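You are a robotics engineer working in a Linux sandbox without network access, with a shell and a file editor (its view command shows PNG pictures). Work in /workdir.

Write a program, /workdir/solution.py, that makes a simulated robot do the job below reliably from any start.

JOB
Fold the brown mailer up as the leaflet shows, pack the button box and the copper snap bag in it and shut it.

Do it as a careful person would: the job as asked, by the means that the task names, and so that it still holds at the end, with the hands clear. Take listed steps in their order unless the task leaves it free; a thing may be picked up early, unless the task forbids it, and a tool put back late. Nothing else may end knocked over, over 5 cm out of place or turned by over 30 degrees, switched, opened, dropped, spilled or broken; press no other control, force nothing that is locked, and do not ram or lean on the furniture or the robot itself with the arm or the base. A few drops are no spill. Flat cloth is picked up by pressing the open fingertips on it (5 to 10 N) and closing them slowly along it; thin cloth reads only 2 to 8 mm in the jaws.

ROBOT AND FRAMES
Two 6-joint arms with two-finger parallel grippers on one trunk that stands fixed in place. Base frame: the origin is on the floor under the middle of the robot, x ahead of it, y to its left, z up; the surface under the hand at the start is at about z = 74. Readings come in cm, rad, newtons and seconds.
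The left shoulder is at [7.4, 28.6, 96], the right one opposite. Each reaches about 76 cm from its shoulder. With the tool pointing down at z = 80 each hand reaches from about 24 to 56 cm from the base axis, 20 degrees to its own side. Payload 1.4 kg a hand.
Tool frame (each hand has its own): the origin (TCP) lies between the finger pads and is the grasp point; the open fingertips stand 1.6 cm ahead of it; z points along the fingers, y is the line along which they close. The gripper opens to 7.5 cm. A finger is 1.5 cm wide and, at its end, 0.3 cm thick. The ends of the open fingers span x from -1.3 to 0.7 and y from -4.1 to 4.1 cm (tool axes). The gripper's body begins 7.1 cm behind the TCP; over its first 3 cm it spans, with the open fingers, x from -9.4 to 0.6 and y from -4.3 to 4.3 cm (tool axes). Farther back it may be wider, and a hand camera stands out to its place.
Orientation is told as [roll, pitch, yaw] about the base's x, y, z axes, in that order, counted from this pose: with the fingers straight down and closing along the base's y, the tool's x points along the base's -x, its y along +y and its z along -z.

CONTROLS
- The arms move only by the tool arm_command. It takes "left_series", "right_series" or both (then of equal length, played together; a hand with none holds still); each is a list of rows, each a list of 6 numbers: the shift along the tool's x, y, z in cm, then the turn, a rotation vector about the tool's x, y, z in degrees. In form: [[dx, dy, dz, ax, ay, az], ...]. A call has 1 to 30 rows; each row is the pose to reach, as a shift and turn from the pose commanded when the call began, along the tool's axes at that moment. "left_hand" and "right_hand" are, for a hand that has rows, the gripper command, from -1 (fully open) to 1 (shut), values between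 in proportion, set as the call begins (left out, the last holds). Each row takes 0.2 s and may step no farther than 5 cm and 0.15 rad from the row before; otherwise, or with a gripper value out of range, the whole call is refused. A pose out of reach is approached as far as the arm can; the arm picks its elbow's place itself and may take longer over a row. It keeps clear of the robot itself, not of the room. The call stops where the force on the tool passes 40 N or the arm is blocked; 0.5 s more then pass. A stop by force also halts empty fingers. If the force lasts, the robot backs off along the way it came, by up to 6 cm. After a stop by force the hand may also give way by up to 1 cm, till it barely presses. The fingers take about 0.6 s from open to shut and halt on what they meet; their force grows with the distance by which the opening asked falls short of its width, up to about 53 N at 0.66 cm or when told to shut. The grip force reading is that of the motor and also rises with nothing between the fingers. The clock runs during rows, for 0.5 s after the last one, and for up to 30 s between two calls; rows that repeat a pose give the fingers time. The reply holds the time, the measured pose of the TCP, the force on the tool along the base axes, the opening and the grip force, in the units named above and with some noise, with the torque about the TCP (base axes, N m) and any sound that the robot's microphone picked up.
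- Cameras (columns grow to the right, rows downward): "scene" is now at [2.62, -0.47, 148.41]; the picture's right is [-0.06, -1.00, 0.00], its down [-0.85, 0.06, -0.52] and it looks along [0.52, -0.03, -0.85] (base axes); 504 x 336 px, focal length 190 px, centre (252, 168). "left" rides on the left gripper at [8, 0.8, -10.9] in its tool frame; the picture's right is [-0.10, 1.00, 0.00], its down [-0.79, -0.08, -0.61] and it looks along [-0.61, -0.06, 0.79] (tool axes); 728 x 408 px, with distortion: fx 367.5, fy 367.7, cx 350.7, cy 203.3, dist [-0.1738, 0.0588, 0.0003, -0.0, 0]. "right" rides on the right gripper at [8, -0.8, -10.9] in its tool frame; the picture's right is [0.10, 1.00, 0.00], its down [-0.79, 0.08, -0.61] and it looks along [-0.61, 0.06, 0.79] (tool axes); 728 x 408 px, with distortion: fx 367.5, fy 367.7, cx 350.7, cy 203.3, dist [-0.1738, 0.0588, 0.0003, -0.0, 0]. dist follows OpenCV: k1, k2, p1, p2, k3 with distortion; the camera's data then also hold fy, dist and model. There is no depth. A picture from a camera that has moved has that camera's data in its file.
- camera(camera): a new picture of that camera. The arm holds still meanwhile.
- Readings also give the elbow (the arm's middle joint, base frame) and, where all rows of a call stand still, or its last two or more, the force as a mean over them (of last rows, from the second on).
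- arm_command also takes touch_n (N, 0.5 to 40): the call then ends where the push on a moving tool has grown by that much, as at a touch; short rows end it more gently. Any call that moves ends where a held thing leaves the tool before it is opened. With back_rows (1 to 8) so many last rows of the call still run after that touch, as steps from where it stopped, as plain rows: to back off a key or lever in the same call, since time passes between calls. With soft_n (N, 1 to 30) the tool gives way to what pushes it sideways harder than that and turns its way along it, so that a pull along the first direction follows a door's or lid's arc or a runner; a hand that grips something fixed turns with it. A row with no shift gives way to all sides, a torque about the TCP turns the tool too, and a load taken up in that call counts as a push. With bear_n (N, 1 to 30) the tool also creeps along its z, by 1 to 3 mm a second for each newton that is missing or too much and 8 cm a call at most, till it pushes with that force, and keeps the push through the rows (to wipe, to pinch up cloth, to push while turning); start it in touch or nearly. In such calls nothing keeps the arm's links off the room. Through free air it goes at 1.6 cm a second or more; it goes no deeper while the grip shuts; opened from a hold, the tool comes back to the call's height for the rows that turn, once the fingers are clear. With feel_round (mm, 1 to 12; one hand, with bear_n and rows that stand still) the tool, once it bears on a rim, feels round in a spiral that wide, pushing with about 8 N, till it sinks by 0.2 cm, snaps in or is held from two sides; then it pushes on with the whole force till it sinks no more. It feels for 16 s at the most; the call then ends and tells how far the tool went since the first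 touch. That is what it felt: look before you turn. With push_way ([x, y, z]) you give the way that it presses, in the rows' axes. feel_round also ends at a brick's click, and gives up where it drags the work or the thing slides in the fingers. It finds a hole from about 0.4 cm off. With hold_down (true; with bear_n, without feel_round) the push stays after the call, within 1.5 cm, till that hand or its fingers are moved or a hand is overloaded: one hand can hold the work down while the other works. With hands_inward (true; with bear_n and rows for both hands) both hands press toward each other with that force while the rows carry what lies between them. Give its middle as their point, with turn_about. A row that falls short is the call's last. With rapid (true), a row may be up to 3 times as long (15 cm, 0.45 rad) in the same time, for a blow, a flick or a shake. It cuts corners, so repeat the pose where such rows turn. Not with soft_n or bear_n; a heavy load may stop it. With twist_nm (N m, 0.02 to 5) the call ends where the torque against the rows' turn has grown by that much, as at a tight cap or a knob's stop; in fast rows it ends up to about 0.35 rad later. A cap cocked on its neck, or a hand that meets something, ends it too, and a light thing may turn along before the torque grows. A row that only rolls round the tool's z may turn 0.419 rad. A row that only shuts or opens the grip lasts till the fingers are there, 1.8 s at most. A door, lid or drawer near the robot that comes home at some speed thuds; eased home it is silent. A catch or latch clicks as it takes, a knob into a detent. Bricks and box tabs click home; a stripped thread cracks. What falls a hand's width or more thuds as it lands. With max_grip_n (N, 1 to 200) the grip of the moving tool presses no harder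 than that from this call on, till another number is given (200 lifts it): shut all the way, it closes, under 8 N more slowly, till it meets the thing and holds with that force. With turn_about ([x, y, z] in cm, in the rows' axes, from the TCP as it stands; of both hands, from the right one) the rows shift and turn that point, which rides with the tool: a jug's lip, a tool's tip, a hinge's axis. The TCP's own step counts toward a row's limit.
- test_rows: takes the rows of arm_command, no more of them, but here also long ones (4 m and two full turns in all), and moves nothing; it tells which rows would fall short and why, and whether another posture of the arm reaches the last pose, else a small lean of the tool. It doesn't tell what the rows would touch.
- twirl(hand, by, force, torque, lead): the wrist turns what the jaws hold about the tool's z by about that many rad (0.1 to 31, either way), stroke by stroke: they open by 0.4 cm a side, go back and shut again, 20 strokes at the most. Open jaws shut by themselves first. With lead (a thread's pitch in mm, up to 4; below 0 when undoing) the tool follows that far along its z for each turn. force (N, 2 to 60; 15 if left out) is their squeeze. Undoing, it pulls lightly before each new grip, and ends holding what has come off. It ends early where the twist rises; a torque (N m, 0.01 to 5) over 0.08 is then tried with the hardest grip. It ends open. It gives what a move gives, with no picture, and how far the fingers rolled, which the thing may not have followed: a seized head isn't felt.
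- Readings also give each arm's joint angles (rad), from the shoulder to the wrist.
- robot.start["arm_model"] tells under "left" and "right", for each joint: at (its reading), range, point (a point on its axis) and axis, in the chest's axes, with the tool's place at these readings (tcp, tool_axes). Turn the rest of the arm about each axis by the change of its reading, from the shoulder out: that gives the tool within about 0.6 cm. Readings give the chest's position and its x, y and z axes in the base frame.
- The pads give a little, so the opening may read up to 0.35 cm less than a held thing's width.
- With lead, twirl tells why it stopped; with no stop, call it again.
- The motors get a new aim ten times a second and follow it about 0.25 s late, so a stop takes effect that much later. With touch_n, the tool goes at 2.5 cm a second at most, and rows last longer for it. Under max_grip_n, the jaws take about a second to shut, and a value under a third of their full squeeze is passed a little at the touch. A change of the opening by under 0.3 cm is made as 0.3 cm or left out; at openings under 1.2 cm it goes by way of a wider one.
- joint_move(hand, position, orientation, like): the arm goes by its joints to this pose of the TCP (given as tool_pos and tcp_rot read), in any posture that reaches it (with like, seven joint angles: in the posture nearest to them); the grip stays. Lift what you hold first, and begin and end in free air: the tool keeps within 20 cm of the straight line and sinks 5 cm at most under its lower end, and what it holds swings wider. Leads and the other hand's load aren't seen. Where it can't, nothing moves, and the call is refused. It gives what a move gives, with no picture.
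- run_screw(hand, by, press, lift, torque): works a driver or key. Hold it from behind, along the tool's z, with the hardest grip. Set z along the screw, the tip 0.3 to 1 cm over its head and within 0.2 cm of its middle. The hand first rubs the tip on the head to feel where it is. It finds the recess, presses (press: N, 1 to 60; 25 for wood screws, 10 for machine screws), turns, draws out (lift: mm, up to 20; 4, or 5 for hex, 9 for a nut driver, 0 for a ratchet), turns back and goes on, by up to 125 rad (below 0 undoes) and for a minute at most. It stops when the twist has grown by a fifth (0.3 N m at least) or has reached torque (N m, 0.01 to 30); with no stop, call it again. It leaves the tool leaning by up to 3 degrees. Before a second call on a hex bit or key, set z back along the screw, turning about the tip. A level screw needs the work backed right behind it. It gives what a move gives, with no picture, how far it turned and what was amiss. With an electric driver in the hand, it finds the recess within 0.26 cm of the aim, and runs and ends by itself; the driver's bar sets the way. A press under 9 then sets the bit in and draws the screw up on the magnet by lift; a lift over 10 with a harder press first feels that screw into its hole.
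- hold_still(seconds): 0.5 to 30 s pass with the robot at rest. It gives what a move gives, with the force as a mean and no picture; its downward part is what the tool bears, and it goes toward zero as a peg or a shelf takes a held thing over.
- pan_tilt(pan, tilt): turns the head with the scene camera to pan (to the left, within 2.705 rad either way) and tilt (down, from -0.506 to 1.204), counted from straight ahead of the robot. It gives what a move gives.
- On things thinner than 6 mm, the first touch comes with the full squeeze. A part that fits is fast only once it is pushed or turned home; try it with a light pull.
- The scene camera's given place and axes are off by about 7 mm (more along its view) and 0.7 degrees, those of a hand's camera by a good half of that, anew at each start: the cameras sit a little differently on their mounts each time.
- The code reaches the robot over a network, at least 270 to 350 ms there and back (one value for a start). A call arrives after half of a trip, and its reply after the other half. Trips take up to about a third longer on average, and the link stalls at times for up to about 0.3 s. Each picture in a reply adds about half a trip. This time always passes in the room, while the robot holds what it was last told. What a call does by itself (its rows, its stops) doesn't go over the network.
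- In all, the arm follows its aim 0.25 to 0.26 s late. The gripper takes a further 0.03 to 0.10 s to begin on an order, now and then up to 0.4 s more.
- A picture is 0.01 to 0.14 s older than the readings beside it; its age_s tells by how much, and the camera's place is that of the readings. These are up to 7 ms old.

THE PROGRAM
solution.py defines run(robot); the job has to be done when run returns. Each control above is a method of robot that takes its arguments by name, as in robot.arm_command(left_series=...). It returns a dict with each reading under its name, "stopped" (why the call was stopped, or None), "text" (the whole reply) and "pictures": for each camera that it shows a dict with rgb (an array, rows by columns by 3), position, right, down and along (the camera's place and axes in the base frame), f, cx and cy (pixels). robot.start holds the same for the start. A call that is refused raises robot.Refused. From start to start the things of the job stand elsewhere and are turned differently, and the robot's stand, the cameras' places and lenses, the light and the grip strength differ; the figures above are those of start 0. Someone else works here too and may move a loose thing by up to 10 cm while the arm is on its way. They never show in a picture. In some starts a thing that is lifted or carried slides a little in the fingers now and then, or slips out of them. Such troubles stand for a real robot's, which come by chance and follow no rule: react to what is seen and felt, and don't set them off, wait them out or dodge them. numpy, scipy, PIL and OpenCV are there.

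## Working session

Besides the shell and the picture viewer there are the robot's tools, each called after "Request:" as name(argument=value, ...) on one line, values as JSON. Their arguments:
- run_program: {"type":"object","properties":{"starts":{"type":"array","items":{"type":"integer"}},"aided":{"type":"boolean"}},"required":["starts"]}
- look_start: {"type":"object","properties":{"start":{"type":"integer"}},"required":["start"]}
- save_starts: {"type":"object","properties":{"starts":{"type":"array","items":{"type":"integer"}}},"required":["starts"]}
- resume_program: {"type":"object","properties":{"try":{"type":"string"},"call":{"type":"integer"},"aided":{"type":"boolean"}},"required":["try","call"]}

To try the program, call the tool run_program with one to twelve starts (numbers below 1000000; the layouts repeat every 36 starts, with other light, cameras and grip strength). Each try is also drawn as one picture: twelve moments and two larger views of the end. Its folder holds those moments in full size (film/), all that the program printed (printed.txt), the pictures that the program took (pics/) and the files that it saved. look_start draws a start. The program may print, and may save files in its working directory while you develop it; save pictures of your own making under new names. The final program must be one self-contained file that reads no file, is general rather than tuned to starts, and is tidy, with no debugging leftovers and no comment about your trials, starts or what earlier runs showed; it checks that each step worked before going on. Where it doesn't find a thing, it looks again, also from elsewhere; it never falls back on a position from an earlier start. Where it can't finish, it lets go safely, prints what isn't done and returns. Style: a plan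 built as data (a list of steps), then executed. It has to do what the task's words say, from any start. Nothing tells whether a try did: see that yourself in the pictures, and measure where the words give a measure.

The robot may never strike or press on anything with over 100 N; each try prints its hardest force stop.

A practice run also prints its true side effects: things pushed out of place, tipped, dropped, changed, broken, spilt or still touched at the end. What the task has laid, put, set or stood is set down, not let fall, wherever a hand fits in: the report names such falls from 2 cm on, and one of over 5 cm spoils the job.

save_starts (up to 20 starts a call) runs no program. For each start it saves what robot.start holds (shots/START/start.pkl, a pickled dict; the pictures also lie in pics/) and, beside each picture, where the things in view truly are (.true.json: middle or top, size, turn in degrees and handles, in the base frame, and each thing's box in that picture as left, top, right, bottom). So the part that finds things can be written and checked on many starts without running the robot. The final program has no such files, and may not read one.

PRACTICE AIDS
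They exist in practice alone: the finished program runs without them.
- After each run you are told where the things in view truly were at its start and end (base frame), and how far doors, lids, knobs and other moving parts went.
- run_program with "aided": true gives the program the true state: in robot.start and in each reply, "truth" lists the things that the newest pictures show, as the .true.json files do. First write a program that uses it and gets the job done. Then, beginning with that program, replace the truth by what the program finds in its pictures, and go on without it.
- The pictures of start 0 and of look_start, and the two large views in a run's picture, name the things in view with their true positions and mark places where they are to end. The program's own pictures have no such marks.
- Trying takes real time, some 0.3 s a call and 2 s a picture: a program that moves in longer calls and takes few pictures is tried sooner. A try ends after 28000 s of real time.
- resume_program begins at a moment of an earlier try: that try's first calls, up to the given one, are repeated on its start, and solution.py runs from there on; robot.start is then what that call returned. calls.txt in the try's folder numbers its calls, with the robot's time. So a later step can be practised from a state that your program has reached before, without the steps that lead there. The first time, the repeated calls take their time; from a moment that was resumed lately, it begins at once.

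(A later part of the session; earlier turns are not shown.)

```bash
cd /workdir; cat src/f_items.py src/g_job.py src/h_place.py
```

```text
# ------------------------------------------------------------------------------ the things to pack

def box_looks(x, y, top, body):
    """A white label with a blue stripe and a yellow disc: each feature's weight and contrast with the table."""
    stripe, disc = top * (y > 0.65), np.hypot(x + 2.3, y + 0.75) < 1.05
    return {'hue': (0.34, 0.3 * body), 'haze': (0.33, 0.3 * body - 0.55 * disc), 'light': (0.33, 0.7 * top - 0.6 * stripe)}


def bag_looks(x, y, top, body):
    """Clear film round a heap of glinting snaps, with an empty header."""
    snaps, header = (top + body) / 2 * (x < 2.2), top * (x >= 2.2)
    return {'copper': (0.6, 0.16 * snaps + 0.04 * header), 'film': (0.22, 0.08 * header - 0.1 * snaps),
            'grain': (0.18, 0.11 * snaps)}


def pinched_bag_looks(x, y, top, body):
    """The bag keeps a waist where the jaws have held it."""
    waist = np.abs(y) < 0.9 + 0.4 * np.abs(x + 0.3)
    return bag_looks(x, y, top * waist, body * waist)


@dataclass(eq=False)
class Item:
    """A thing to pack.  Its frame T lies on the surface under its middle, x along its long side."""
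    name: str
    hand: str
    size: tuple
    core: float         # x of the middle of its solid part
    gaps: tuple         # the least and the most opening while it is held
    berth: float        # its u in the box
    looks: tuple        # models of it in a picture; all but the first count only once it has been gripped
    level: float        # the height of what shows of it
    likeness: float     # the least score at which it counts as found
    T = in_hand = None
    gripped = moved = packed = False

    def points(self, T):
        return apply(T, grid(np.linspace(-0.5, 0.5, 7), np.linspace(-0.5, 0.5, 5), [1]) * self.size)

    def seek(self, view, middle, half, scale):
        """The pose at which the picture is most like the item, and how much so (up to 1)."""
        sheet, cells = Sheet(middle, np.add(half, 6), scale, self.level), Sheet([0, 0], 6, scale)
        blur = lambda image, cm: gaussian_filter(np.float32(image), cm * scale)
        light, hue, blue, free = (blur(image, 0.15) for image in
                                  view.lay(sheet, view.light, view.hue, view.blue, view.free))
        if free.max() < 0.9:
            return None, 0.
        free, grain = free > 0.9, blur((light - blur(light, 0.5))**2, 0.3)**0.5
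        contrast = lambda image, *limits: np.clip(image - np.median(image[free]), *limits or (-9, 9)) * free
        seen = {'light': contrast(light), 'hue': contrast(hue), 'haze': contrast(blue - hue), 'grain': contrast(grain, 0, 0.15),
                'copper': contrast(blue - 2 * hue, -0.03, 0.4), 'film': contrast(hue, -0.3, 0.15)}
        ray = view.C[:3, 3] - sheet.points.mean(0)

        def match(yaw, form):
            x, y, _ = (cells.points @ rot(UP, yaw)).T.reshape(3, *cells.shape)
            covers = lambda at, rim=0: np.float32(np.maximum(np.abs(x - at[0]) - self.size[0] / 2,
                                                             np.abs(y - at[1]) - self.size[1] / 2) < rim)
            top, foot, near = covers((0, 0)), covers(ray @ rot(UP, yaw) * self.level / ray[2]), covers((0, 0), 1.4)
            mean = lambda image, weights: cv2.matchTemplate(image, weights, cv2.TM_CCORR) / near.sum()
            scores = 0
            for name, (weight, model) in self.looks[form](x, y, top, np.maximum(top, foot)).items():
                model = blur(model, 0.15 + 0.3 / scale)
                model = near * (model - model[near > 0].mean())
                variance = mean(seen[name]**2, near) - mean(seen[name], near)**2
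                scores += 2 * weight * mean(seen[name], model) / (variance + model[near > 0].var())
            cell = np.unravel_index(scores.argmax(), scores.shape)
            doubt = 0 if self.T is None else 0.04 * sind(yaw - yaw_of(self.T))**2
            return scores.max() - doubt, yaw, form, *sheet.at(np.add(cell, 6 * scale))[0, :2]

        forms = range(len(self.looks) if self.gripped else 1)
        _, yaw, form, _, _ = max(match(yaw, form) for yaw in range(0, 360, 15) for form in forms)
        score, yaw, _, x, y = max(match(yaw + turn, form) for turn in range(-10, 11, 2))
        return on_table(x, y, yaw), score

    def find(self, view):
        T, score = self.seek(view, [48, 0], [30, 62], 2)
        self.T = T if score > self.likeness else None
        return self.T is not None

    def lies_in(self, M, views):
        """Whether it hides the card of its own half of the bottom."""
        sheet = Sheet(apply(M, [self.berth + 0.7, 0.45, 0]), 1.8, 3, 1.5)
        card, seen = np.sum([view.lay(sheet, view.card, view.free) for view in views], axis=(0, 2, 3))
        return card < 0.55 * seen


def make_items():
    return [Item('button box', 'right', (7.5, 4.5, 1.8), 0, (3.4, 5.2), 2.3, (box_looks,), 1.8, 0.66),
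            Item('copper snap bag', 'left', (8.8, 5.1, 1.7), -1.1, (0.17, 2.), -3.5, (bag_looks, pinched_bag_looks),
                 1.2, 0.63)]


# ------------------------------------------------------------------------------ looking and moving

LOOKOUT = {hand: sighting(hand, np.array([43, 0, 79]), 25, 10, -50, 45) for hand in HANDS}
LID_LOOKOUT = {hand: sighting(hand, np.array([46, 0, 84]), 20, 20, 10, 35, (-0.55, 0.65)) for hand in HANDS}
CALIBRATION_VIEWS = [(25, 10, -50, 45), (20, 0, -110, 34), (20, 20, -30, 34), (55, 20, 30, 34), (40, 0, 30, 26)]
BLANK_MIDDLE = np.array([0, 6, 0])


class Room:
    """The table: its near edge, how far it is clear ahead, and where other things stand on it."""

    def __init__(self, view, own_points):
        self.sheet = sheet = Sheet([50, 0], np.array([35, 75]), 1)
        x, y, _ = sheet.points.T.reshape(3, *sheet.shape)
        hue, free = view.lay(sheet, gaussian_filter(view.hue, 1), view.free)
        own = (cKDTree(own_points[:, :2]).query(sheet.points[:, :2])[0] < 3).reshape(sheet.shape)
        known = (free > 0.5) & ~own
        wood, other = (known & (sign * (np.abs(hue - view.table_hue) - limit) > 0) for sign, limit in ((-1, 0.11), (1, 0.16)))
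        share = lambda part, axis: (wood & part).sum(axis) / ((known & part).sum(axis) + 1)
        self.edge = x[np.argmax(share(np.abs(y) < 40, 1) > 0.6), 0] + 1
        ends = y[0, share((x > self.edge) & (x < self.edge + 35), 0) > 0.5]
        table = (x > self.edge) & (y > ends.min(initial=0)) & (y < ends.max(initial=0))
        clutter = table & other
        self.far = x[((clutter & (np.abs(y) < 25)).sum(1) > 8) & (x[:, 0] > self.edge + 25), 0].min(initial=85)
        self.space = distance_transform_edt(np.pad(table & ~clutter & (free > 0.5), 1))[1:-1, 1:-1]
        self.obstacles = np.vstack([sheet.points[clutter.ravel()] + h * UP for h in range(1, 14, 3)])

    def margin(self, points):
        """How far points keep from the table's edges and from other things."""
        return map_coordinates(self.space, (points[:, :2] - self.sheet.corner).T, order=1)


class Job:
    """What is known of the mailer, the things and the room, and ways to move among them."""

    def __init__(self, robot):
        self.hands = Hands(robot)
        self.eyes = Eyes(self.hands)
        self.items, self.room, self.load, self.pressed = make_items(), None, None, False
        self.tries = Counter()      # of each step of the present stage

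    @property
    def M(self):
        return on_table(*self.eyes.state[STAND])

    @property
    def folds(self):
        return dict(zip(NAMES[1:], self.eyes.state[FOLDS]))

    def height(self, hand):
        """Of the fingertips over the table."""
        return apply(self.hands.true(hand), FINGERTIP * UP)[2] - TABLE

    def obstacles(self, without=None):
        things = [item.points(item.T) for item in self.items if item.T is not None and item is not without]
        return np.vstack([mailer_points(self.M, self.folds), self.room.obstacles, *things])

    def route(self, hand, aim, gap, others):
        """The simplest way through the air that keeps clear of everything, else the clearest."""
        start, tree = self.hands.goal[hand], cKDTree(others)
        load = self.load.points(self.load.in_hand) if self.load and self.load.hand == hand else np.zeros((0, 3))

        def clearance(T):
            points = np.vstack([arm_points(hand, T, gap), apply(T, load)])
            return min(tree.query(points, distance_upper_bound=4)[0].min(), points[:, 2].min() - TABLE,
                       reach_margin(hand, T) + 3)

        ends = [(end.T[:3, 3], clearance(end.T)) for end in (start, aim)]
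        wanted = lambda T: min(3, *(there + 0.25 * np.linalg.norm(T[:3, 3] - at) for at, there in ends)) - 0.4
        halfway = (joints_for(hand, start.T)[0] + joints_for(hand, aim.T)[0]) / 2
        detours = [Aim(forward(hand, halfway + q)) for q in np.random.default_rng(0).normal(0, 0.35, (40, 6))]
        best = -np.inf, [aim.T]
        for vias in ([], [aim.up(8)], [start.up(8)], [start.up(8), aim.up(8)], [start.back(8), aim.back(8)],
                     [start.up(16), aim.up(16)], [LOOKOUT[hand]], [start.up(8), LOOKOUT[hand], aim.up(8)],
                     *([via, aim.up(6)] for via in detours), *([start.back(6), via, aim.back(6)] for via in detours)):
            if all(reach_margin(hand, via.T) > 0 for via in vias):
                stops = [start, *vias, aim]
                path = [T for a, b in zip(stops, stops[1:]) for T in joint_path(hand, a.T, b.T, 0.09)]
                slacks = list(itertools.takewhile(lambda s: s > best[0], (clearance(T) - wanted(T) for T in path)))
                if len(slacks) == len(path):
                    best = min(slacks), path
                if best[0] > (0 if len(vias) < 2 else -0.5):
                    break
        self.slack = best[0]
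        return [Aim(T) for T in best[1]]

    def fly(self, aims, gaps=None):
        """Go through free air to Aims in the base frame."""
        paths, hands = {}, self.hands
        for hand, aim in aims.items():
            other = OTHER[hand]
            others = [self.obstacles(self.load), arm_points(other, aims.get(other, hands.goal[other]).T, 4)]
            paths[hand] = self.route(hand, aim, (gaps or {}).get(hand, hands.gap(hand)), np.vstack(others))
        hands.move(paths, gaps, 4.6, 8)
        for hand in aims:
            if hand in hands.adrift or np.linalg.norm((hands.read(hand) - hands.command[hand])[:3, 3]) > 2.5:
                with contextlib.suppress(Trouble):
                    hands.swing_to(hand, hands.command[hand])

    def to(self, hand, aim, gap):
        """Fly to an Aim in the mailer's frame."""
        self.fly({hand: self.M @ aim}, {hand: gap})

    def both(self, paths, gaps=None, **options):
        """Go through Aims in the mailer's frame, to their end even if the card leaves the fingers."""
        paths = {hand: [self.M @ aim for aim in path] for hand, path in paths.items()}
        if not self.hands.move(paths, gaps, **options):
            self.hands.move({hand: path[-1:] for hand, path in paths.items()}, gaps, **options)

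    def do(self, hand, path, gap=None, **options):
        self.both({hand: path}, None if gap is None else {hand: gap}, **options)

    def let_go(self):
        """Set down what is carried, ease the fingers and draw back each hand that is near something."""
        hands, tree = self.hands, cKDTree(self.obstacles())
        for hand in HANDS:
            here = Aim(hands.true(hand))
            if self.load and self.load.hand == hand:
                here = here.up(min(0, TABLE + 2 - here.T[2, 3]))
                self.load.T, self.load = None, None
            if min(tree.query(here.T[:3, 3])[0], here.T[2, 3] - TABLE) < 5:
                gap = {hand: min(7.5, hands.gap(hand) + 2)}
                for path, gaps in (([here], None), ([here] * 3, gap), ([here.back(4), here.back(6).up(4)], None)):
                    with contextlib.suppress(Trouble):
                        hands.move({hand: path}, gaps, max_grip_n=200 if gaps else 30)

    def find_blank(self):
        """Look for the flat blank with the head, and again with the head and the arms turned elsewhere."""
        for aims, pan, tilt in ((PARKED, 0., 1.), (PARKED, 0.15, 0.9), (RAISED, -0.15, 1.1), (RAISED, 0., 1.)):
            for hand in HANDS:
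                self.hands.swing_to(hand, aims[hand].T)
            self.hands.call('pan_tilt', pan=pan, tilt=tilt)
            self.eyes.forget()
            view = self.eyes.take('scene')
            if self.eyes.find_blank(view):
                return view
        raise Trouble('the blank is not to be seen')

    def survey(self):
        """Find the blank, the things and the free table, and learn the errors of the arms and cameras."""
        for _ in range(3):
            view = self.find_blank()
            own = [item.points(item.T) for item in self.items if item.find(view)]
            self.room = Room(view, np.vstack([mailer_points(self.M, {}), *own]))
            middle, learnt = np.clip(apply(self.M, BLANK_MIDDLE), [41, -8, 0], [48, 8, TABLE]), []
            for sight in CALIBRATION_VIEWS:
                self.fly({hand: sighting(hand, middle - 2 * SIDE[hand] * Y, *sight) for hand in HANDS})
                learnt.append([self.eyes.calibrate(self.eyes.take(hand)) for hand in HANDS])
            before = self.M
            if np.sum(learnt, axis=0).min() >= 3 and self.try_look({}) and self.lies_at(before, 1, 3):
                return
        raise Trouble('the blank was not made out from near, or did not lie still')

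    def lies_at(self, goal, shift, turn):
        off = inverse(goal) @ self.M
        return np.linalg.norm(off[:2, 3]) < shift and abs(yaw_of(off)) < turn

    def try_look(self, changes):
        """See where the mailer is now and how far its folds have gone; False if it is not made out."""
        at_lid = 'lid' in changes or any('wing' in name for name in changes) or self.folds['right wing'] > 30
        for aims in (LID_LOOKOUT, LOOKOUT)[::1 if at_lid else -1]:
            self.fly(aims)
            if max(map(self.hands.gap, HANDS)) > 1:
                self.hands.move({hand: [aims[hand]] * 2 for hand in HANDS}, dict.fromkeys(HANDS, 0))
            views = [self.eyes.take(camera) for camera in ('scene', *HANDS)]
            if self.eyes.track(views, changes):
                for item in self.items:
                    if item.T is None and self.folds['left outer'] > ROLLED and not item.packed:
                        item.packed = item.lies_in(self.M, views)
                return True
        return False

    def look(self, changes):
        if not self.try_look(changes):
            raise Trouble('the mailer is not to be made out')

    def view_beside_mailer(self, camera):
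        view = self.eyes.take(camera)
        corners = place_points(state_frames(self.eyes.state), CORNER_OWNER, CORNERS)
        view.hide([corners[CORNER_OWNER == i] for i in range(len(NAMES))], 3)
        return view

    def find(self, item):
        """Look for a thing with the head, the arms out of its way in turn, and then with the hands."""
        for aims, cameras in ((PARKED, ['scene']), (LOOKOUT, ['scene', *HANDS]), (RAISED, ['scene'])):
            self.fly(aims)
            if any(item.find(self.view_beside_mailer(camera)) for camera in cameras):
                return
        raise Trouble(f'the {item.name} is not to be seen')


# ------------------------------------------------------------------------------ placing the mailer

FACING = on_table(43.5, 0, -90)     # the front wall towards the robot, for all but the first folds
NOTCH, SHOULDER, FRONT_WAIST, BACK_WAIST, THUMB_CUT = np.array([     # hollow corners; where to come down
    [(10, 11.65, 0), (12.3, 12.3, 0)], [(7.9, 21.45, 0), (9.5, 22.6, 0)], [(13.85, -5.95, 0), (15.3, -7.4, 0)],
    [(13.85, 5.95, 0), (15.3, 7.4, 0)], [(0, -10.8, 0), (0, -13, 0)]])
CAGES = [(a * [s, 1, 1], b * [-s, 1, 1])[::order]
         for a, b in ((FRONT_WAIST, SHOULDER), (FRONT_WAIST, BACK_WAIST), (NOTCH, NOTCH), (THUMB_CUT, SHOULDER))
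         for s in (1, -1) for order in (1, -1)]


def sideways(job):
    """The pose in which the front wall lies before one hand and the lid before the other."""
    x = min(max(job.room.edge + 12, 38), job.room.far - 24.5)
    return on_table(x, 0, 0 if abs(yaw_of(job.M)) < 90 else 180) @ pose(-BLANK_MIDDLE)


def glide(start, goal, pivot, count=16):
    """Poses on the table from one to another, along which the pivot goes straight."""
    a, b, turn = apply(start, pivot), apply(goal, pivot), wrap(yaw_of(goal) - yaw_of(start))
    return [on_table(*(a + (b - a) * k)[:2], yaw_of(start) + turn * k) @ pose(-pivot) for k in np.linspace(0, 1, count)]


def posts(cage, M, corner=0, height=0., down=0., squeeze=0., before=None):
    """Aims that stand the edges of the shut fingers flat on the table, in two corners of the blank.

    When they come sliding from the pose before, they also push against the table's friction.
    """
    points, aims = [apply(M, spots[corner]) + height * UP for spots in cage], []
    for hand, spots, point, facing in zip(HANDS, cage, points, points[::-1]):
        slide = 0 * UP if before is None else point - apply(before, spots[corner])
        out = (point - arm_base(hand)) * [1, 1, 0]
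        lean = np.interp(np.linalg.norm(out), [45, 60], [0, 30])
        camera = SIDE[hand] * cross(out, UP)
        if np.linalg.norm(cage[0][0] - cage[1][0]) < 25:      # so close, the wrists have to lean apart
            out, lean, camera = SIDE[hand] * Y, 15, -X
        aims.append(tip_on(point, unit(out) * sind(lean) - UP * cosd(lean), camera,
                           squeeze * unit(facing - point) + down * (0.6 * slide / (np.linalg.norm(slide) + 0.1) - UP)))
    return aims


def cage_holds(job, cage, M):
    """Whether both hands can stand in these corners, on the table and clear of each other."""
    for corner in (1, 0):
        aims = dict(zip(HANDS, posts(cage, M, corner)))
        if (job.room.margin(apply(M, [spots[corner] for spots in cage])).min() < 1.5
                or min(reach_margin(hand, aim.T) for hand, aim in aims.items()) < 4):
            return False
    left, right = (arm_points(hand, aim.T, 0) for hand, aim in aims.items())
    return cKDTree(left).query(right)[0].min() > 5


def plan_drag(job):
    """The pair of corners by which the blank gets farthest towards its place, and its poses on the way."""
    goal = sideways(job)
    shifted = pose(apply(goal, BLANK_MIDDLE) + 4 * X - apply(job.M, BLANK_MIDDLE)) @ job.M
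    for end in (goal, shifted):
        poses = glide(job.M, end, BLANK_MIDDLE)
        cage, way = max(((cage, list(itertools.takewhile(lambda M: cage_holds(job, cage, M), poses)))
                         for cage in CAGES), key=lambda option: len(option[1]))
        if len(way) > 3:
            return cage, way
    raise Trouble('the blank cannot be reached from two sides')


def drag_blank(job):
    """Stand two fingertips in hollow corners of the flat blank and slide it between them."""
    cage, way = plan_drag(job)
    first, last = way[0], way[-1]
    go = lambda *stops, **options: job.hands.move(dict(zip(HANDS, zip(*stops))), **options)
    job.fly(dict(zip(HANDS, posts(cage, first, 1, 4))), dict.fromkeys(HANDS, 0))
    go(posts(cage, first, 1, 0.5), posts(cage, first, 1, 0, 4), posts(cage, first, 0, 0, 4, 2),
       posts(cage, first, 0, 0, 4, 4), shift=0.8)
    go(*(posts(cage, M, 0, 0, 4, 2.5, before) for before, M in zip(way, way[1:])))
    job.eyes.state[STAND] = *last[:2, 3], yaw_of(last)
    go(posts(cage, last, 0, 0, 2), posts(cage, last, 1, 0.5), posts(cage, last, 1, 5))


def turn_box(job, goal):
    """Slide the box by its standing front wall, as far towards a pose as one grip goes."""
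    poses, options = glide(job.M, goal, 0 * UP), []
    behind = mailer_points(np.eye(4), job.folds)
    behind = cKDTree(behind[behind[:, 1] > 2])

    def room(hand, M, grip):
        clear = min(behind.query(apply(inverse(M), arm_points(hand, M @ aim.T, 3)))[0].min() for aim in (grip, grip.up(6)))
        return min(reach_margin(hand, M @ grip.T), reach_margin(hand, M @ grip.up(6).T) + 4, 4 * clear - 4)

    for hand, way, u, lean in itertools.product(HANDS, (1, -1), (-4, 4), (0, 8, 16, 25, -15)):
        z = -UP * cosd(lean) - way * X * sind(lean)
        grip = tip_aim([u, -HALF_WIDTH - 3.5 * cosd(job.folds['front']), 3.6], z, way * X)
        margins = list(itertools.takewhile(lambda margin: margin > 6, (room(hand, M, grip) for M in poses)))
        before_lid = apply(inverse(job.M), LOOKOUT[hand].T[:3, 3])[1] < 10
        options.append((before_lid and len(margins) > 3, len(margins), min(margins, default=0) - abs(lean) / 5, hand, grip))
    _, count, _, hand, grip = max(options, key=lambda option: option[:3])
    if count < 3:
        raise Trouble('the front wall is out of reach')
    job.to(hand, grip.up(6), 3)
    job.do(hand, [grip])
    job.do(hand, [grip] * 3, 0, max_grip_n=200)
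    job.do(hand, [inverse(job.M) @ M @ grip.up(0.2) for M in poses[:count]])
    job.eyes.state[STAND] = *poses[count - 1][:2, 3], yaw_of(poses[count - 1])
    job.do(hand, [grip])
    job.do(hand, [grip] * 2, 3)
    job.do(hand, [grip.up(7)], shift=2.5)


def lay_sideways(job):
    if job.folds['front'] > 60:
        turn_box(job, sideways(job))
    else:
        drag_blank(job)
```

```bash
cd /workdir; cat src/i_walls.py src/j_pack.py
```

```text
# ------------------------------------------------------------------------------- folding the walls

def across(d, x, pitch=0):
    """Maker of Aims for work on a flap that points along d, with the tool's x along the crease.

    A fingertip (at offset from the tool's middle, outwards) comes to r along d, height w and `along`
    the crease; the tool leans outwards by lean and pushes with force (along d, upwards, along x).
    """
    outwards = np.sign(cross(UP, x) @ d)

    def aim(r, w, lean, offset=0., along=0., force=(0, 0, 0)):
        z = -d * sind(lean) - UP * cosd(lean)
        return tip_aim(d * r + UP * w + x * along, z * cosd(pitch) - x * sind(pitch), x * cosd(pitch) + z * sind(pitch),
                       outwards * offset, np.column_stack([d, UP, x])[:, :len(force)] @ force)
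    return aim


def end_flap(job, way):
    """The hand and the Aim maker for the lid's end (way 1) or the front's (-1) of a sideways blank."""
    sense = np.sign(job.M[0, 0])
    return 'left' if sense * way > 0 else 'right', across(way * Y, -sense * X)


def lift_flap(job, name):
    """Pin the card behind a crease with one finger and lever the flap's edge up with the other."""
    way, hinge, edge, along = {'tuck': (1, TUCK_CREASE, TUCK_EDGE, 2.5), 'front': (-1, HALF_WIDTH, FRONT_EDGE, 3)}[name]
    hand, at = end_flap(job, way)
    reach, height = (edge - hinge) * polar(max(job.folds[name], 0))
    r = hinge + reach - 6.85

    def pinning(lean, gap, on_table=0):
        inner, outer = at(r, CARD, lean, gap / 2, along, (0, -12)), at(r + gap, 0, lean, -gap / 2, along, (0, -on_table))
        return Aim(inner.T, inner.wrench + outer.wrench)

    top = next((lean for lean in range(-42, -20, 3) if reach_margin(hand, job.M @ pinning(lean, 6).T) > 8), -21)
    job.to(hand, at(r, 3 + height, 2.3, 3.75, along), 7.5)
    job.do(hand, [at(r, CARD, 2.3, 3.75, along), pinning(2.3, 7.5, 4)], shift=1)
    job.do(hand, [pinning(2.6, 6.6, 4)] * 9, reach - 0.45, max_grip_n=15)
    job.do(hand, [pinning(top, 6.3)] * 5, turn=8.4)
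    job.do(hand, [at(r, CARD, top, 3.75, along)], 7.5, max_grip_n=200)
    job.do(hand, [at(r, 2, top + 5, 3.75, along), at(r, 7, 0, 3.75, along)], shift=2.5)


def swing(at, radii, angles, moment, lean=55, along=0.):
    """Aims that push the front or back wall round its crease with this moment (N cm)."""
    return [at(*[HALF_WIDTH, 0.15] + r * polar(k) + 0.25 * polar(k - 90), lean, 0, along, moment / r * polar(k + 90))
            for r, k in np.broadcast(radii, angles)]


def raise_front_and_back(job):
    """Fold the front and back walls far over, so that they spring back to upright."""
    (one, front), (two, back) = end_flap(job, -1), end_flap(job, 1)
    folds, over = job.folds, [105, 120, 135]
    front_down = lambda force: front(*[HALF_WIDTH, 0.15] + 4.6 * polar(143), 62, 0, 2.3, force)
    back_down = lambda force: back(*[HALF_WIDTH, 0.15] + 5.1 * polar(143), 62, 0, 0, force)
    r, lean = (2.5, 55) if folds['back'] < 25 else (1, 0)
    job.to(two, back(r + 3.7 * sind(lean), 6.5, lean), 0)
    job.do(two, [back(r, 1.3, lean), back(r, 0.44, lean), back(r, 0.44, lean, force=(0, -12))], shift=1.2)
    job.to(one, front(14, 7, 55, 0, 2.3), 0)
    job.do(one, [front(12.5, 0.6, 55, 0, 2.3), front(9.9, 0.6, 55, 0, 2.3)], shift=1.2)
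    job.do(one, swing(front, 4.8, range(15, 91, 15), 13, along=2.3) + swing(front, 4.8, over, 15, along=2.3))
    job.do(one, [front(*[HALF_WIDTH, 0.15] + 4.6 * polar(138), 62, 0, 2.3, (-6, -12))])
    if folds['back'] < 25:
        job.do(two, [back(r, 0.5, lean), back(5, 4, 55), back(29, 7, 55), back(28, 0.6, 55), back(24.4, 0.6, 55)], shift=2.5)
        job.do(two, swing(back, [19.2, 19, 18.7, 18.4], [12, 24, 36, 48], 12)
               + swing(back, [18.2, 18, 17.7, 17.4, 17.2], [62, 76, 88, 100, 110], 14))
        job.hands.wait(4)
        job.do(two, swing(back, [17.5, 18, 19, 21, 22], [100, 85, 70, 58, 45], 0) + [back(22, 5, 58)], shift=3)
    else:
        job.do(two, [back(r, 0.5, lean), back(r, 9, lean)], shift=2.5)
        job.to(two, back(22, 5, 58), 0)
    job.do(two, swing(back, 5.3, [25], 0, 58) + swing(back, 5.3, range(40, 101, 15), 14)
           + swing(back, 5.3, [112, 125, 138], 16) + [back_down((-7, -14))])
    job.hands.wait(8)
    job.both({one: [front_down((-9, -20))], two: [back_down((-9, -20))]})
    job.hands.wait(8)
    job.both({one: [front_down((-2, -3))], two: [back_down((-2, -3))]})
    returning = [137, 120, 105, 90, 75]
    job.both({one: swing(front, 4.8, returning, 0, along=2.3) + [front(14, 9, 55)],
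              two: swing(back, 5.3, returning, 0) + [back(14, 9, 55)]})


def from_side(hand, lean):
    """The tool's z and x for a hand that leans to its own side of the facing box, camera outwards."""
    return np.array([-SIDE[hand] * sind(lean), 0, -cosd(lean)]), SIDE[hand] * X


@contextlib.contextmanager
def holding(job, hand, leaning, upright, approach=9):
    """Take a panel between the fingers as it leans, and meanwhile hold it upright and push it down."""
    job.to(hand, leaning.back(approach), 3.6)
    job.do(hand, [Aim(leaning.T), Aim(upright.T)], shift=2)
    job.do(hand, [Aim(upright.T)] * 3, 0, max_grip_n=200)
    job.do(hand, [upright])
    yield upright
    job.do(hand, [Aim(upright.T)])
    job.do(hand, [Aim(upright.T)] * 2, 3)
    job.do(hand, [upright.back(9)], shift=2.5)


def holding_front_wall(job, hand):
    grip = tip_aim([4 * SIDE[hand], -HALF_WIDTH, 4.5], *from_side(hand, 45), 0, -10 * UP)
    return holding(job, hand, pose(-4.8 * cosd(job.folds['front']) * Y) @ grip, grip, 7)


def holding_lid(job, hand, push):
    """This also keeps the back wall upright, and so its ears low enough for a side wall to roll over them."""
    grip = tip_aim([6.3 * SIDE[hand], HALF_WIDTH, 10], *from_side(hand, 70), 0, -push * UP)
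    lean = 6.2 * cosd(job.folds['back']) + 4.5 * cosd(job.folds['back'] + job.folds['lid'])
    return holding(job, hand, pose(lean * Y) @ grip, grip, 10)


def fold_ears(job, hand):
    """Swing both ears of one side far in, while the other hand holds the box."""
    side = across(SIDE[hand] * X, -Y, 22)

    def at(k, moment=0., radius=3.7, w=2.4):
        r, v = crease + radius * polar(-k) + (0.3 + 0.65 * abs(cosd(k))) * polar(90 - k)
        return side(r, w, 50, 0, way * v, moment / radius * np.array([-sind(k), 0, -way * cosd(k)]))

    with holding_front_wall(job, OTHER[hand]):
        for wall, way, fold in (('front', 1, 90), ('back', -1, job.folds['back'])):
            crease = [EAR_CREASE, HALF_WIDTH + 2.4 * cosd(fold - 6)]
            if job.folds[f'{hand} {wall} ear'] < EAR_IN:
                job.to(hand, at(-18, 0, 6.5, 7), 0)
                job.do(hand, [at(-18, 0, 6), at(-18)], shift=2)
                job.do(hand, [at(k, 4) for k in np.linspace(0, 147, 10)])
                job.hands.wait(5)
                job.do(hand, [at(k) for k in np.linspace(147, 75, 5)] + [side(15, 5, 50, 0, way * 2)], shift=2)


def crease_side(job, hand):
    """Tip the box to get a finger under a side wall, stand the wall up and bend its inner part level."""
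    side, holder, hinge = across(SIDE[hand] * X, -Y, 22), OTHER[hand], np.array([HALF_LENGTH, 0.15])

    def at(wall, inner, moment=8., radius=2.6):
        arm = radius * polar(wall + inner)
        point = 6.1 * polar(wall) + 0.67 * polar(wall + 0.8 * inner) + arm + 0.45 * polar(wall + inner - 90)
        lever = point if wall < 90 else arm
        return side(*hinge + point, 55, 0, 1, moment * lever[::-1] * [-1, 1] / (lever @ lever))

    with holding_lid(job, holder, 7) as grip:
        job.to(hand, side(25, 7, 55, 0, 1), 0)
        job.do(holder, [about(SIDE[holder] * HALF_LENGTH * X, SIDE[holder] * Y, 6) @ Aim(grip.T)])
        job.do(hand, [side(23.5, 0.8, 55, 0, 1), side(20.3, 0.8, 55, 0, 1)], shift=1.2)
        job.do(holder, [grip])
        job.do(hand, [at(wall, 15, 8, np.interp(wall, [24, 72], [4.5, 2.6])) for wall in range(0, 86, 12)]
               + [at(91, inner) for inner in (15, 35, 55, 75, 92)])
        job.hands.wait(3)
        job.do(hand, [at(90, 80, 0), at(75, 70, 0), at(60, 60, 0), at(45, 40, 0), side(21, 12, 55, 0, 1)], shift=2.5)


def roll_side(job, hand):
    """Stand a side wall up with one finger and pinch its inner part down with the other until it clicks."""
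    side, start, clicks = across(SIDE[hand] * X, -Y, 31), job.folds[f'{hand} outer'], job.hands.clicks

    def behind(wall, lean, radius=4.8, push=0., back=0.):
        point = [HALF_LENGTH, 0.15] + radius * polar(wall) + 0.2 * polar(wall - 90) + back * polar(90 - lean)
        return side(*point, lean, -2.5, 0.8, push * polar(wall + 90))

    def astride(lean, gap, depth=3.):
        return side(*[9, 6.3] - depth * polar(90 - lean), lean, -gap / 2, 0.8)

    with holding_lid(job, OTHER[hand], 7):
        job.to(hand, behind(start - 8, 126 - start, back=6), 5)
        job.do(hand, [behind(start - 8, 126 - start)]
               + [behind(wall, 118 - wall, push=2) for wall in np.linspace(start, 91, 5)])
        job.do(hand, [behind(91, 0, 4.6, 1), astride(-16, 5, 1.8)])
        for gap, depth in ((3.8, 2.6), (2.8, 3)):
            job.do(hand, [astride(-16, gap, depth)] * 2, gap)
        job.do(hand, [astride(-16, 1.9)] * 4, 0, max_grip_n=25)
        for force in (35, 200, 200):
            if job.hands.clicks == clicks:
                job.do(hand, [astride(0, 1)] * 3, 0, max_grip_n=force)
                job.do(hand, [astride(-20, 2)] * 2, 0, max_grip_n=25)
        job.do(hand, [astride(-8, 1.5)] * 2, 3, max_grip_n=200)
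        job.do(hand, [astride(-8, 1.5, -5)], shift=2.5)


# ------------------------------------------------------------------------------------------ packing

PACKING_PITCH = 33      # the gripper's body then keeps off the open lid, and its camera off the front wall


def busy_ground(job):
    """Points on the table that the mailer is yet to sweep over, or that the hands come down on."""
    goal, upright = sideways(job), {'front': 90, 'back': 90}
    points = [mailer_points(M, job.folds)[::7] for M in glide(job.M, goal, BLANK_MIDDLE)]
    points += [mailer_points(M, upright)[::7] for M in glide(goal, FACING, 0 * UP)]
    points += [apply(goal, grid(range(-7, 8), range(-22, 37), [0])), apply(FACING, grid(range(-32, 33), range(-6, 3), [0]))]
    return cKDTree(np.vstack(points)[:, :2])


def grasp_at(T, heading, pitch=PACKING_PITCH, roll=0):
    """Aim for the jaws round a thing that lies at T; heading counts from its long side."""
    R = rot(UP, heading) @ rot(X, roll) @ rot(Y, -pitch)
    return T @ tip_on((0.15 + 3 * abs(sind(roll))) * UP, R @ -UP, R @ -X)


def grasp_room(job, item, aim):
    """How well a grasp can be reached, and how clear of the table and the room it keeps; good above 0."""
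    margin = min(reach_margin(item.hand, aim.back(d).T) for d in (0, 7)) - 4
    if margin < 0:
        return margin
    body = np.vstack(arm_parts(item.hand, aim.T, 7.5)[2:])
    near = job.room.obstacles[np.abs(job.room.obstacles - aim.T[:3, 3]).max(1) < 30]
    return min(margin / 4, body[:, 2].min() - TABLE - 1, cKDTree(body).query(near)[0].min(initial=9) - 1.5)


def packing_grasp(job, item, T):
    """The better of the two grasps by which a thing can go straight into the box: its room and its angles."""
    return max((grasp_room(job, item, grasp_at(T, heading)), heading, PACKING_PITCH, 0) for heading in (0, 180))


def any_grasp(job, item):
    options = itertools.product((0, 180), (0, -10, 10, -20, 20), (PACKING_PITCH, 15, 0, -15, -30, 40, 45), (0, -15, 15))
    return max((min(grasp_room(job, item, grasp_at(item.T, end + skew, pitch, roll)), 1.5) - abs(skew) / 20
                - abs(pitch - PACKING_PITCH) / 100 - abs(roll) / 10, end + skew, pitch, roll)
               for end, skew, pitch, roll in options)


def lies_ready(job, item):
    return item.T is not None and packing_grasp(job, item, item.T)[0] > -0.5


def lies_clear(job, item):
    return item.moved or item.T is not None and busy_ground(job).query(item.points(item.T)[:, :2])[0].min() > 1.5


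def overhead(job, item):
    """The steepest view of a thing that its hand can get."""
    headings = [yaw_of(frame(UP, item.T[:3, 3] - arm_base(item.hand))) + turn for turn in (0, -40, 40, -80, 80)]
    aims = [pose(item.T[:3, 3], rot(UP, heading)) @ sighting(item.hand, UP, 0, pitch, 0, distance)
            for pitch in (0, 10, 20, 30) for distance in (31, 25) for heading in headings]
    return max(aims, key=lambda aim: min(reach_margin(item.hand, aim.T), 4))


def pick_up(job, item, choose):
    """Look from above and once more from just behind, then take the thing across its width; gives the angles."""
    hand, hands = item.hand, job.hands
    for _ in range(4):
        job.fly({hand: overhead(job, item)}, {hand: 7.5})
        T, score = item.seek(job.view_beside_mailer(hand), item.T[:3, 3], 5, 6)
        if score < item.likeness - 0.1:
            job.find(item)
            continue
        item.T = T
        room, *angles = choose()
        if room < -3:
            raise Trouble(f'the {item.name} is out of reach')
        grasp = grasp_at(item.T, *angles)
        job.fly({hand: grasp.back(7)})
        T, score = item.seek(job.view_beside_mailer(hand), item.T[:3, 3], 3, 6)
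        if score > item.likeness - 0.2 and np.linalg.norm(apply(T, item.core * X) - apply(item.T, item.core * X)) < 1.5:
            break
    else:
        raise Trouble(f'the {item.name} was not made out from near')
    hands.move({hand: [grasp.back(4), grasp]}, shift=1.2)
    hands.move({hand: [grasp] * 6}, {hand: 0}, max_grip_n=18)
    item.gripped = True
    if not item.gaps[0] < hands.gap(hand) < item.gaps[1]:
        raise Trouble(f'the {item.name} is not in the jaws')
    item.in_hand = inverse(grasp.T) @ item.T @ pose(0 * UP, rot(UP, angles[0] - 180 * round(angles[0] / 180)))
    job.load = item
    return angles


def carry(job, item, path, **options):
    """Move a held thing through Aims in the base frame."""
    if not job.hands.move({item.hand: path}, **options) or job.hands.gap(item.hand) < item.gaps[0]:
        job.load, item.T = None, None
        raise Trouble(f'the {item.name} slipped out')


def set_down(job, item, aim, opening):
    hand, hands = item.hand, job.hands
    carry(job, item, [Aim(aim.T, np.r_[-UP, 0, 0, 0])], shift=0.8)
    job.load, item.T = None, aim.T @ item.in_hand
    hands.move({hand: [aim] * 3}, {hand: opening}, max_grip_n=200)


def move_aside(job, item):
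    """Put a thing on the nearest free spot, pointing at the arm so that it is easy to take again."""
    if item.T is None:
        return job.find(item)
    busy, base = busy_ground(job), arm_base(item.hand)
    spots = grid(range(26, 62, 2), -SIDE[item.hand] * np.arange(14, 52, 2), [TABLE])

    def worth(spot):
        T = on_table(*spot[:2], yaw_of(frame(UP, spot - base)))
        points = item.points(T)
        clear = min(busy.query(points[:, :2])[0].min() - 3, job.room.margin(points).min() - 4, 0)
        return 30 * (clear + min(0, packing_grasp(job, item, T)[0] - 1)) - np.linalg.norm(spot - item.T[:3, 3]), yaw_of(T)

    spot = max(spots, key=worth)
    heading, *lean = pick_up(job, item, lambda: any_grasp(job, item))
    place = grasp_at(on_table(*spot[:2], worth(spot)[1]), 0, *lean)
    carry(job, item, [grasp_at(item.T, heading, *lean).up(1.2), place.up(1.2)], shift=2)
    set_down(job, item, place, 7.5)
    job.hands.move({item.hand: [place.back(7)]}, shift=2)
    item.moved = True


def pack(job, item):
    """Lower a thing along the back wall onto its own half of the bottom."""
    hand = item.hand

    def inside_box(height, back=0., raised=0.):
        tilt = rot(Y, -3 * SIDE[hand]) @ rot(X, raised) @ rot(UP, 90)
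        return job.M @ grasp_at(pose([item.berth, 0.45 - back, CARD + 0.2 + height], tilt), 0)

    angles = pick_up(job, item, lambda: packing_grasp(job, item, item.T))
    carry(job, item, [grasp_at(item.T, *angles).up(2.5)])
    carry(job, item, job.route(hand, inside_box(9, 1.5, 6), item.gaps[1], job.obstacles(item)), shift=3, turn=6)
    carry(job, item, [inside_box(7, 0.1, 6), inside_box(4, 0, 4), inside_box(1)], shift=1)
    set_down(job, item, inside_box(0), item.gaps[1] + 0.5)
    job.hands.move({hand: [inside_box(3), inside_box(7, 1.5, 6), inside_box(10, 3, 6)]}, shift=1.2)
    item.T = None
```

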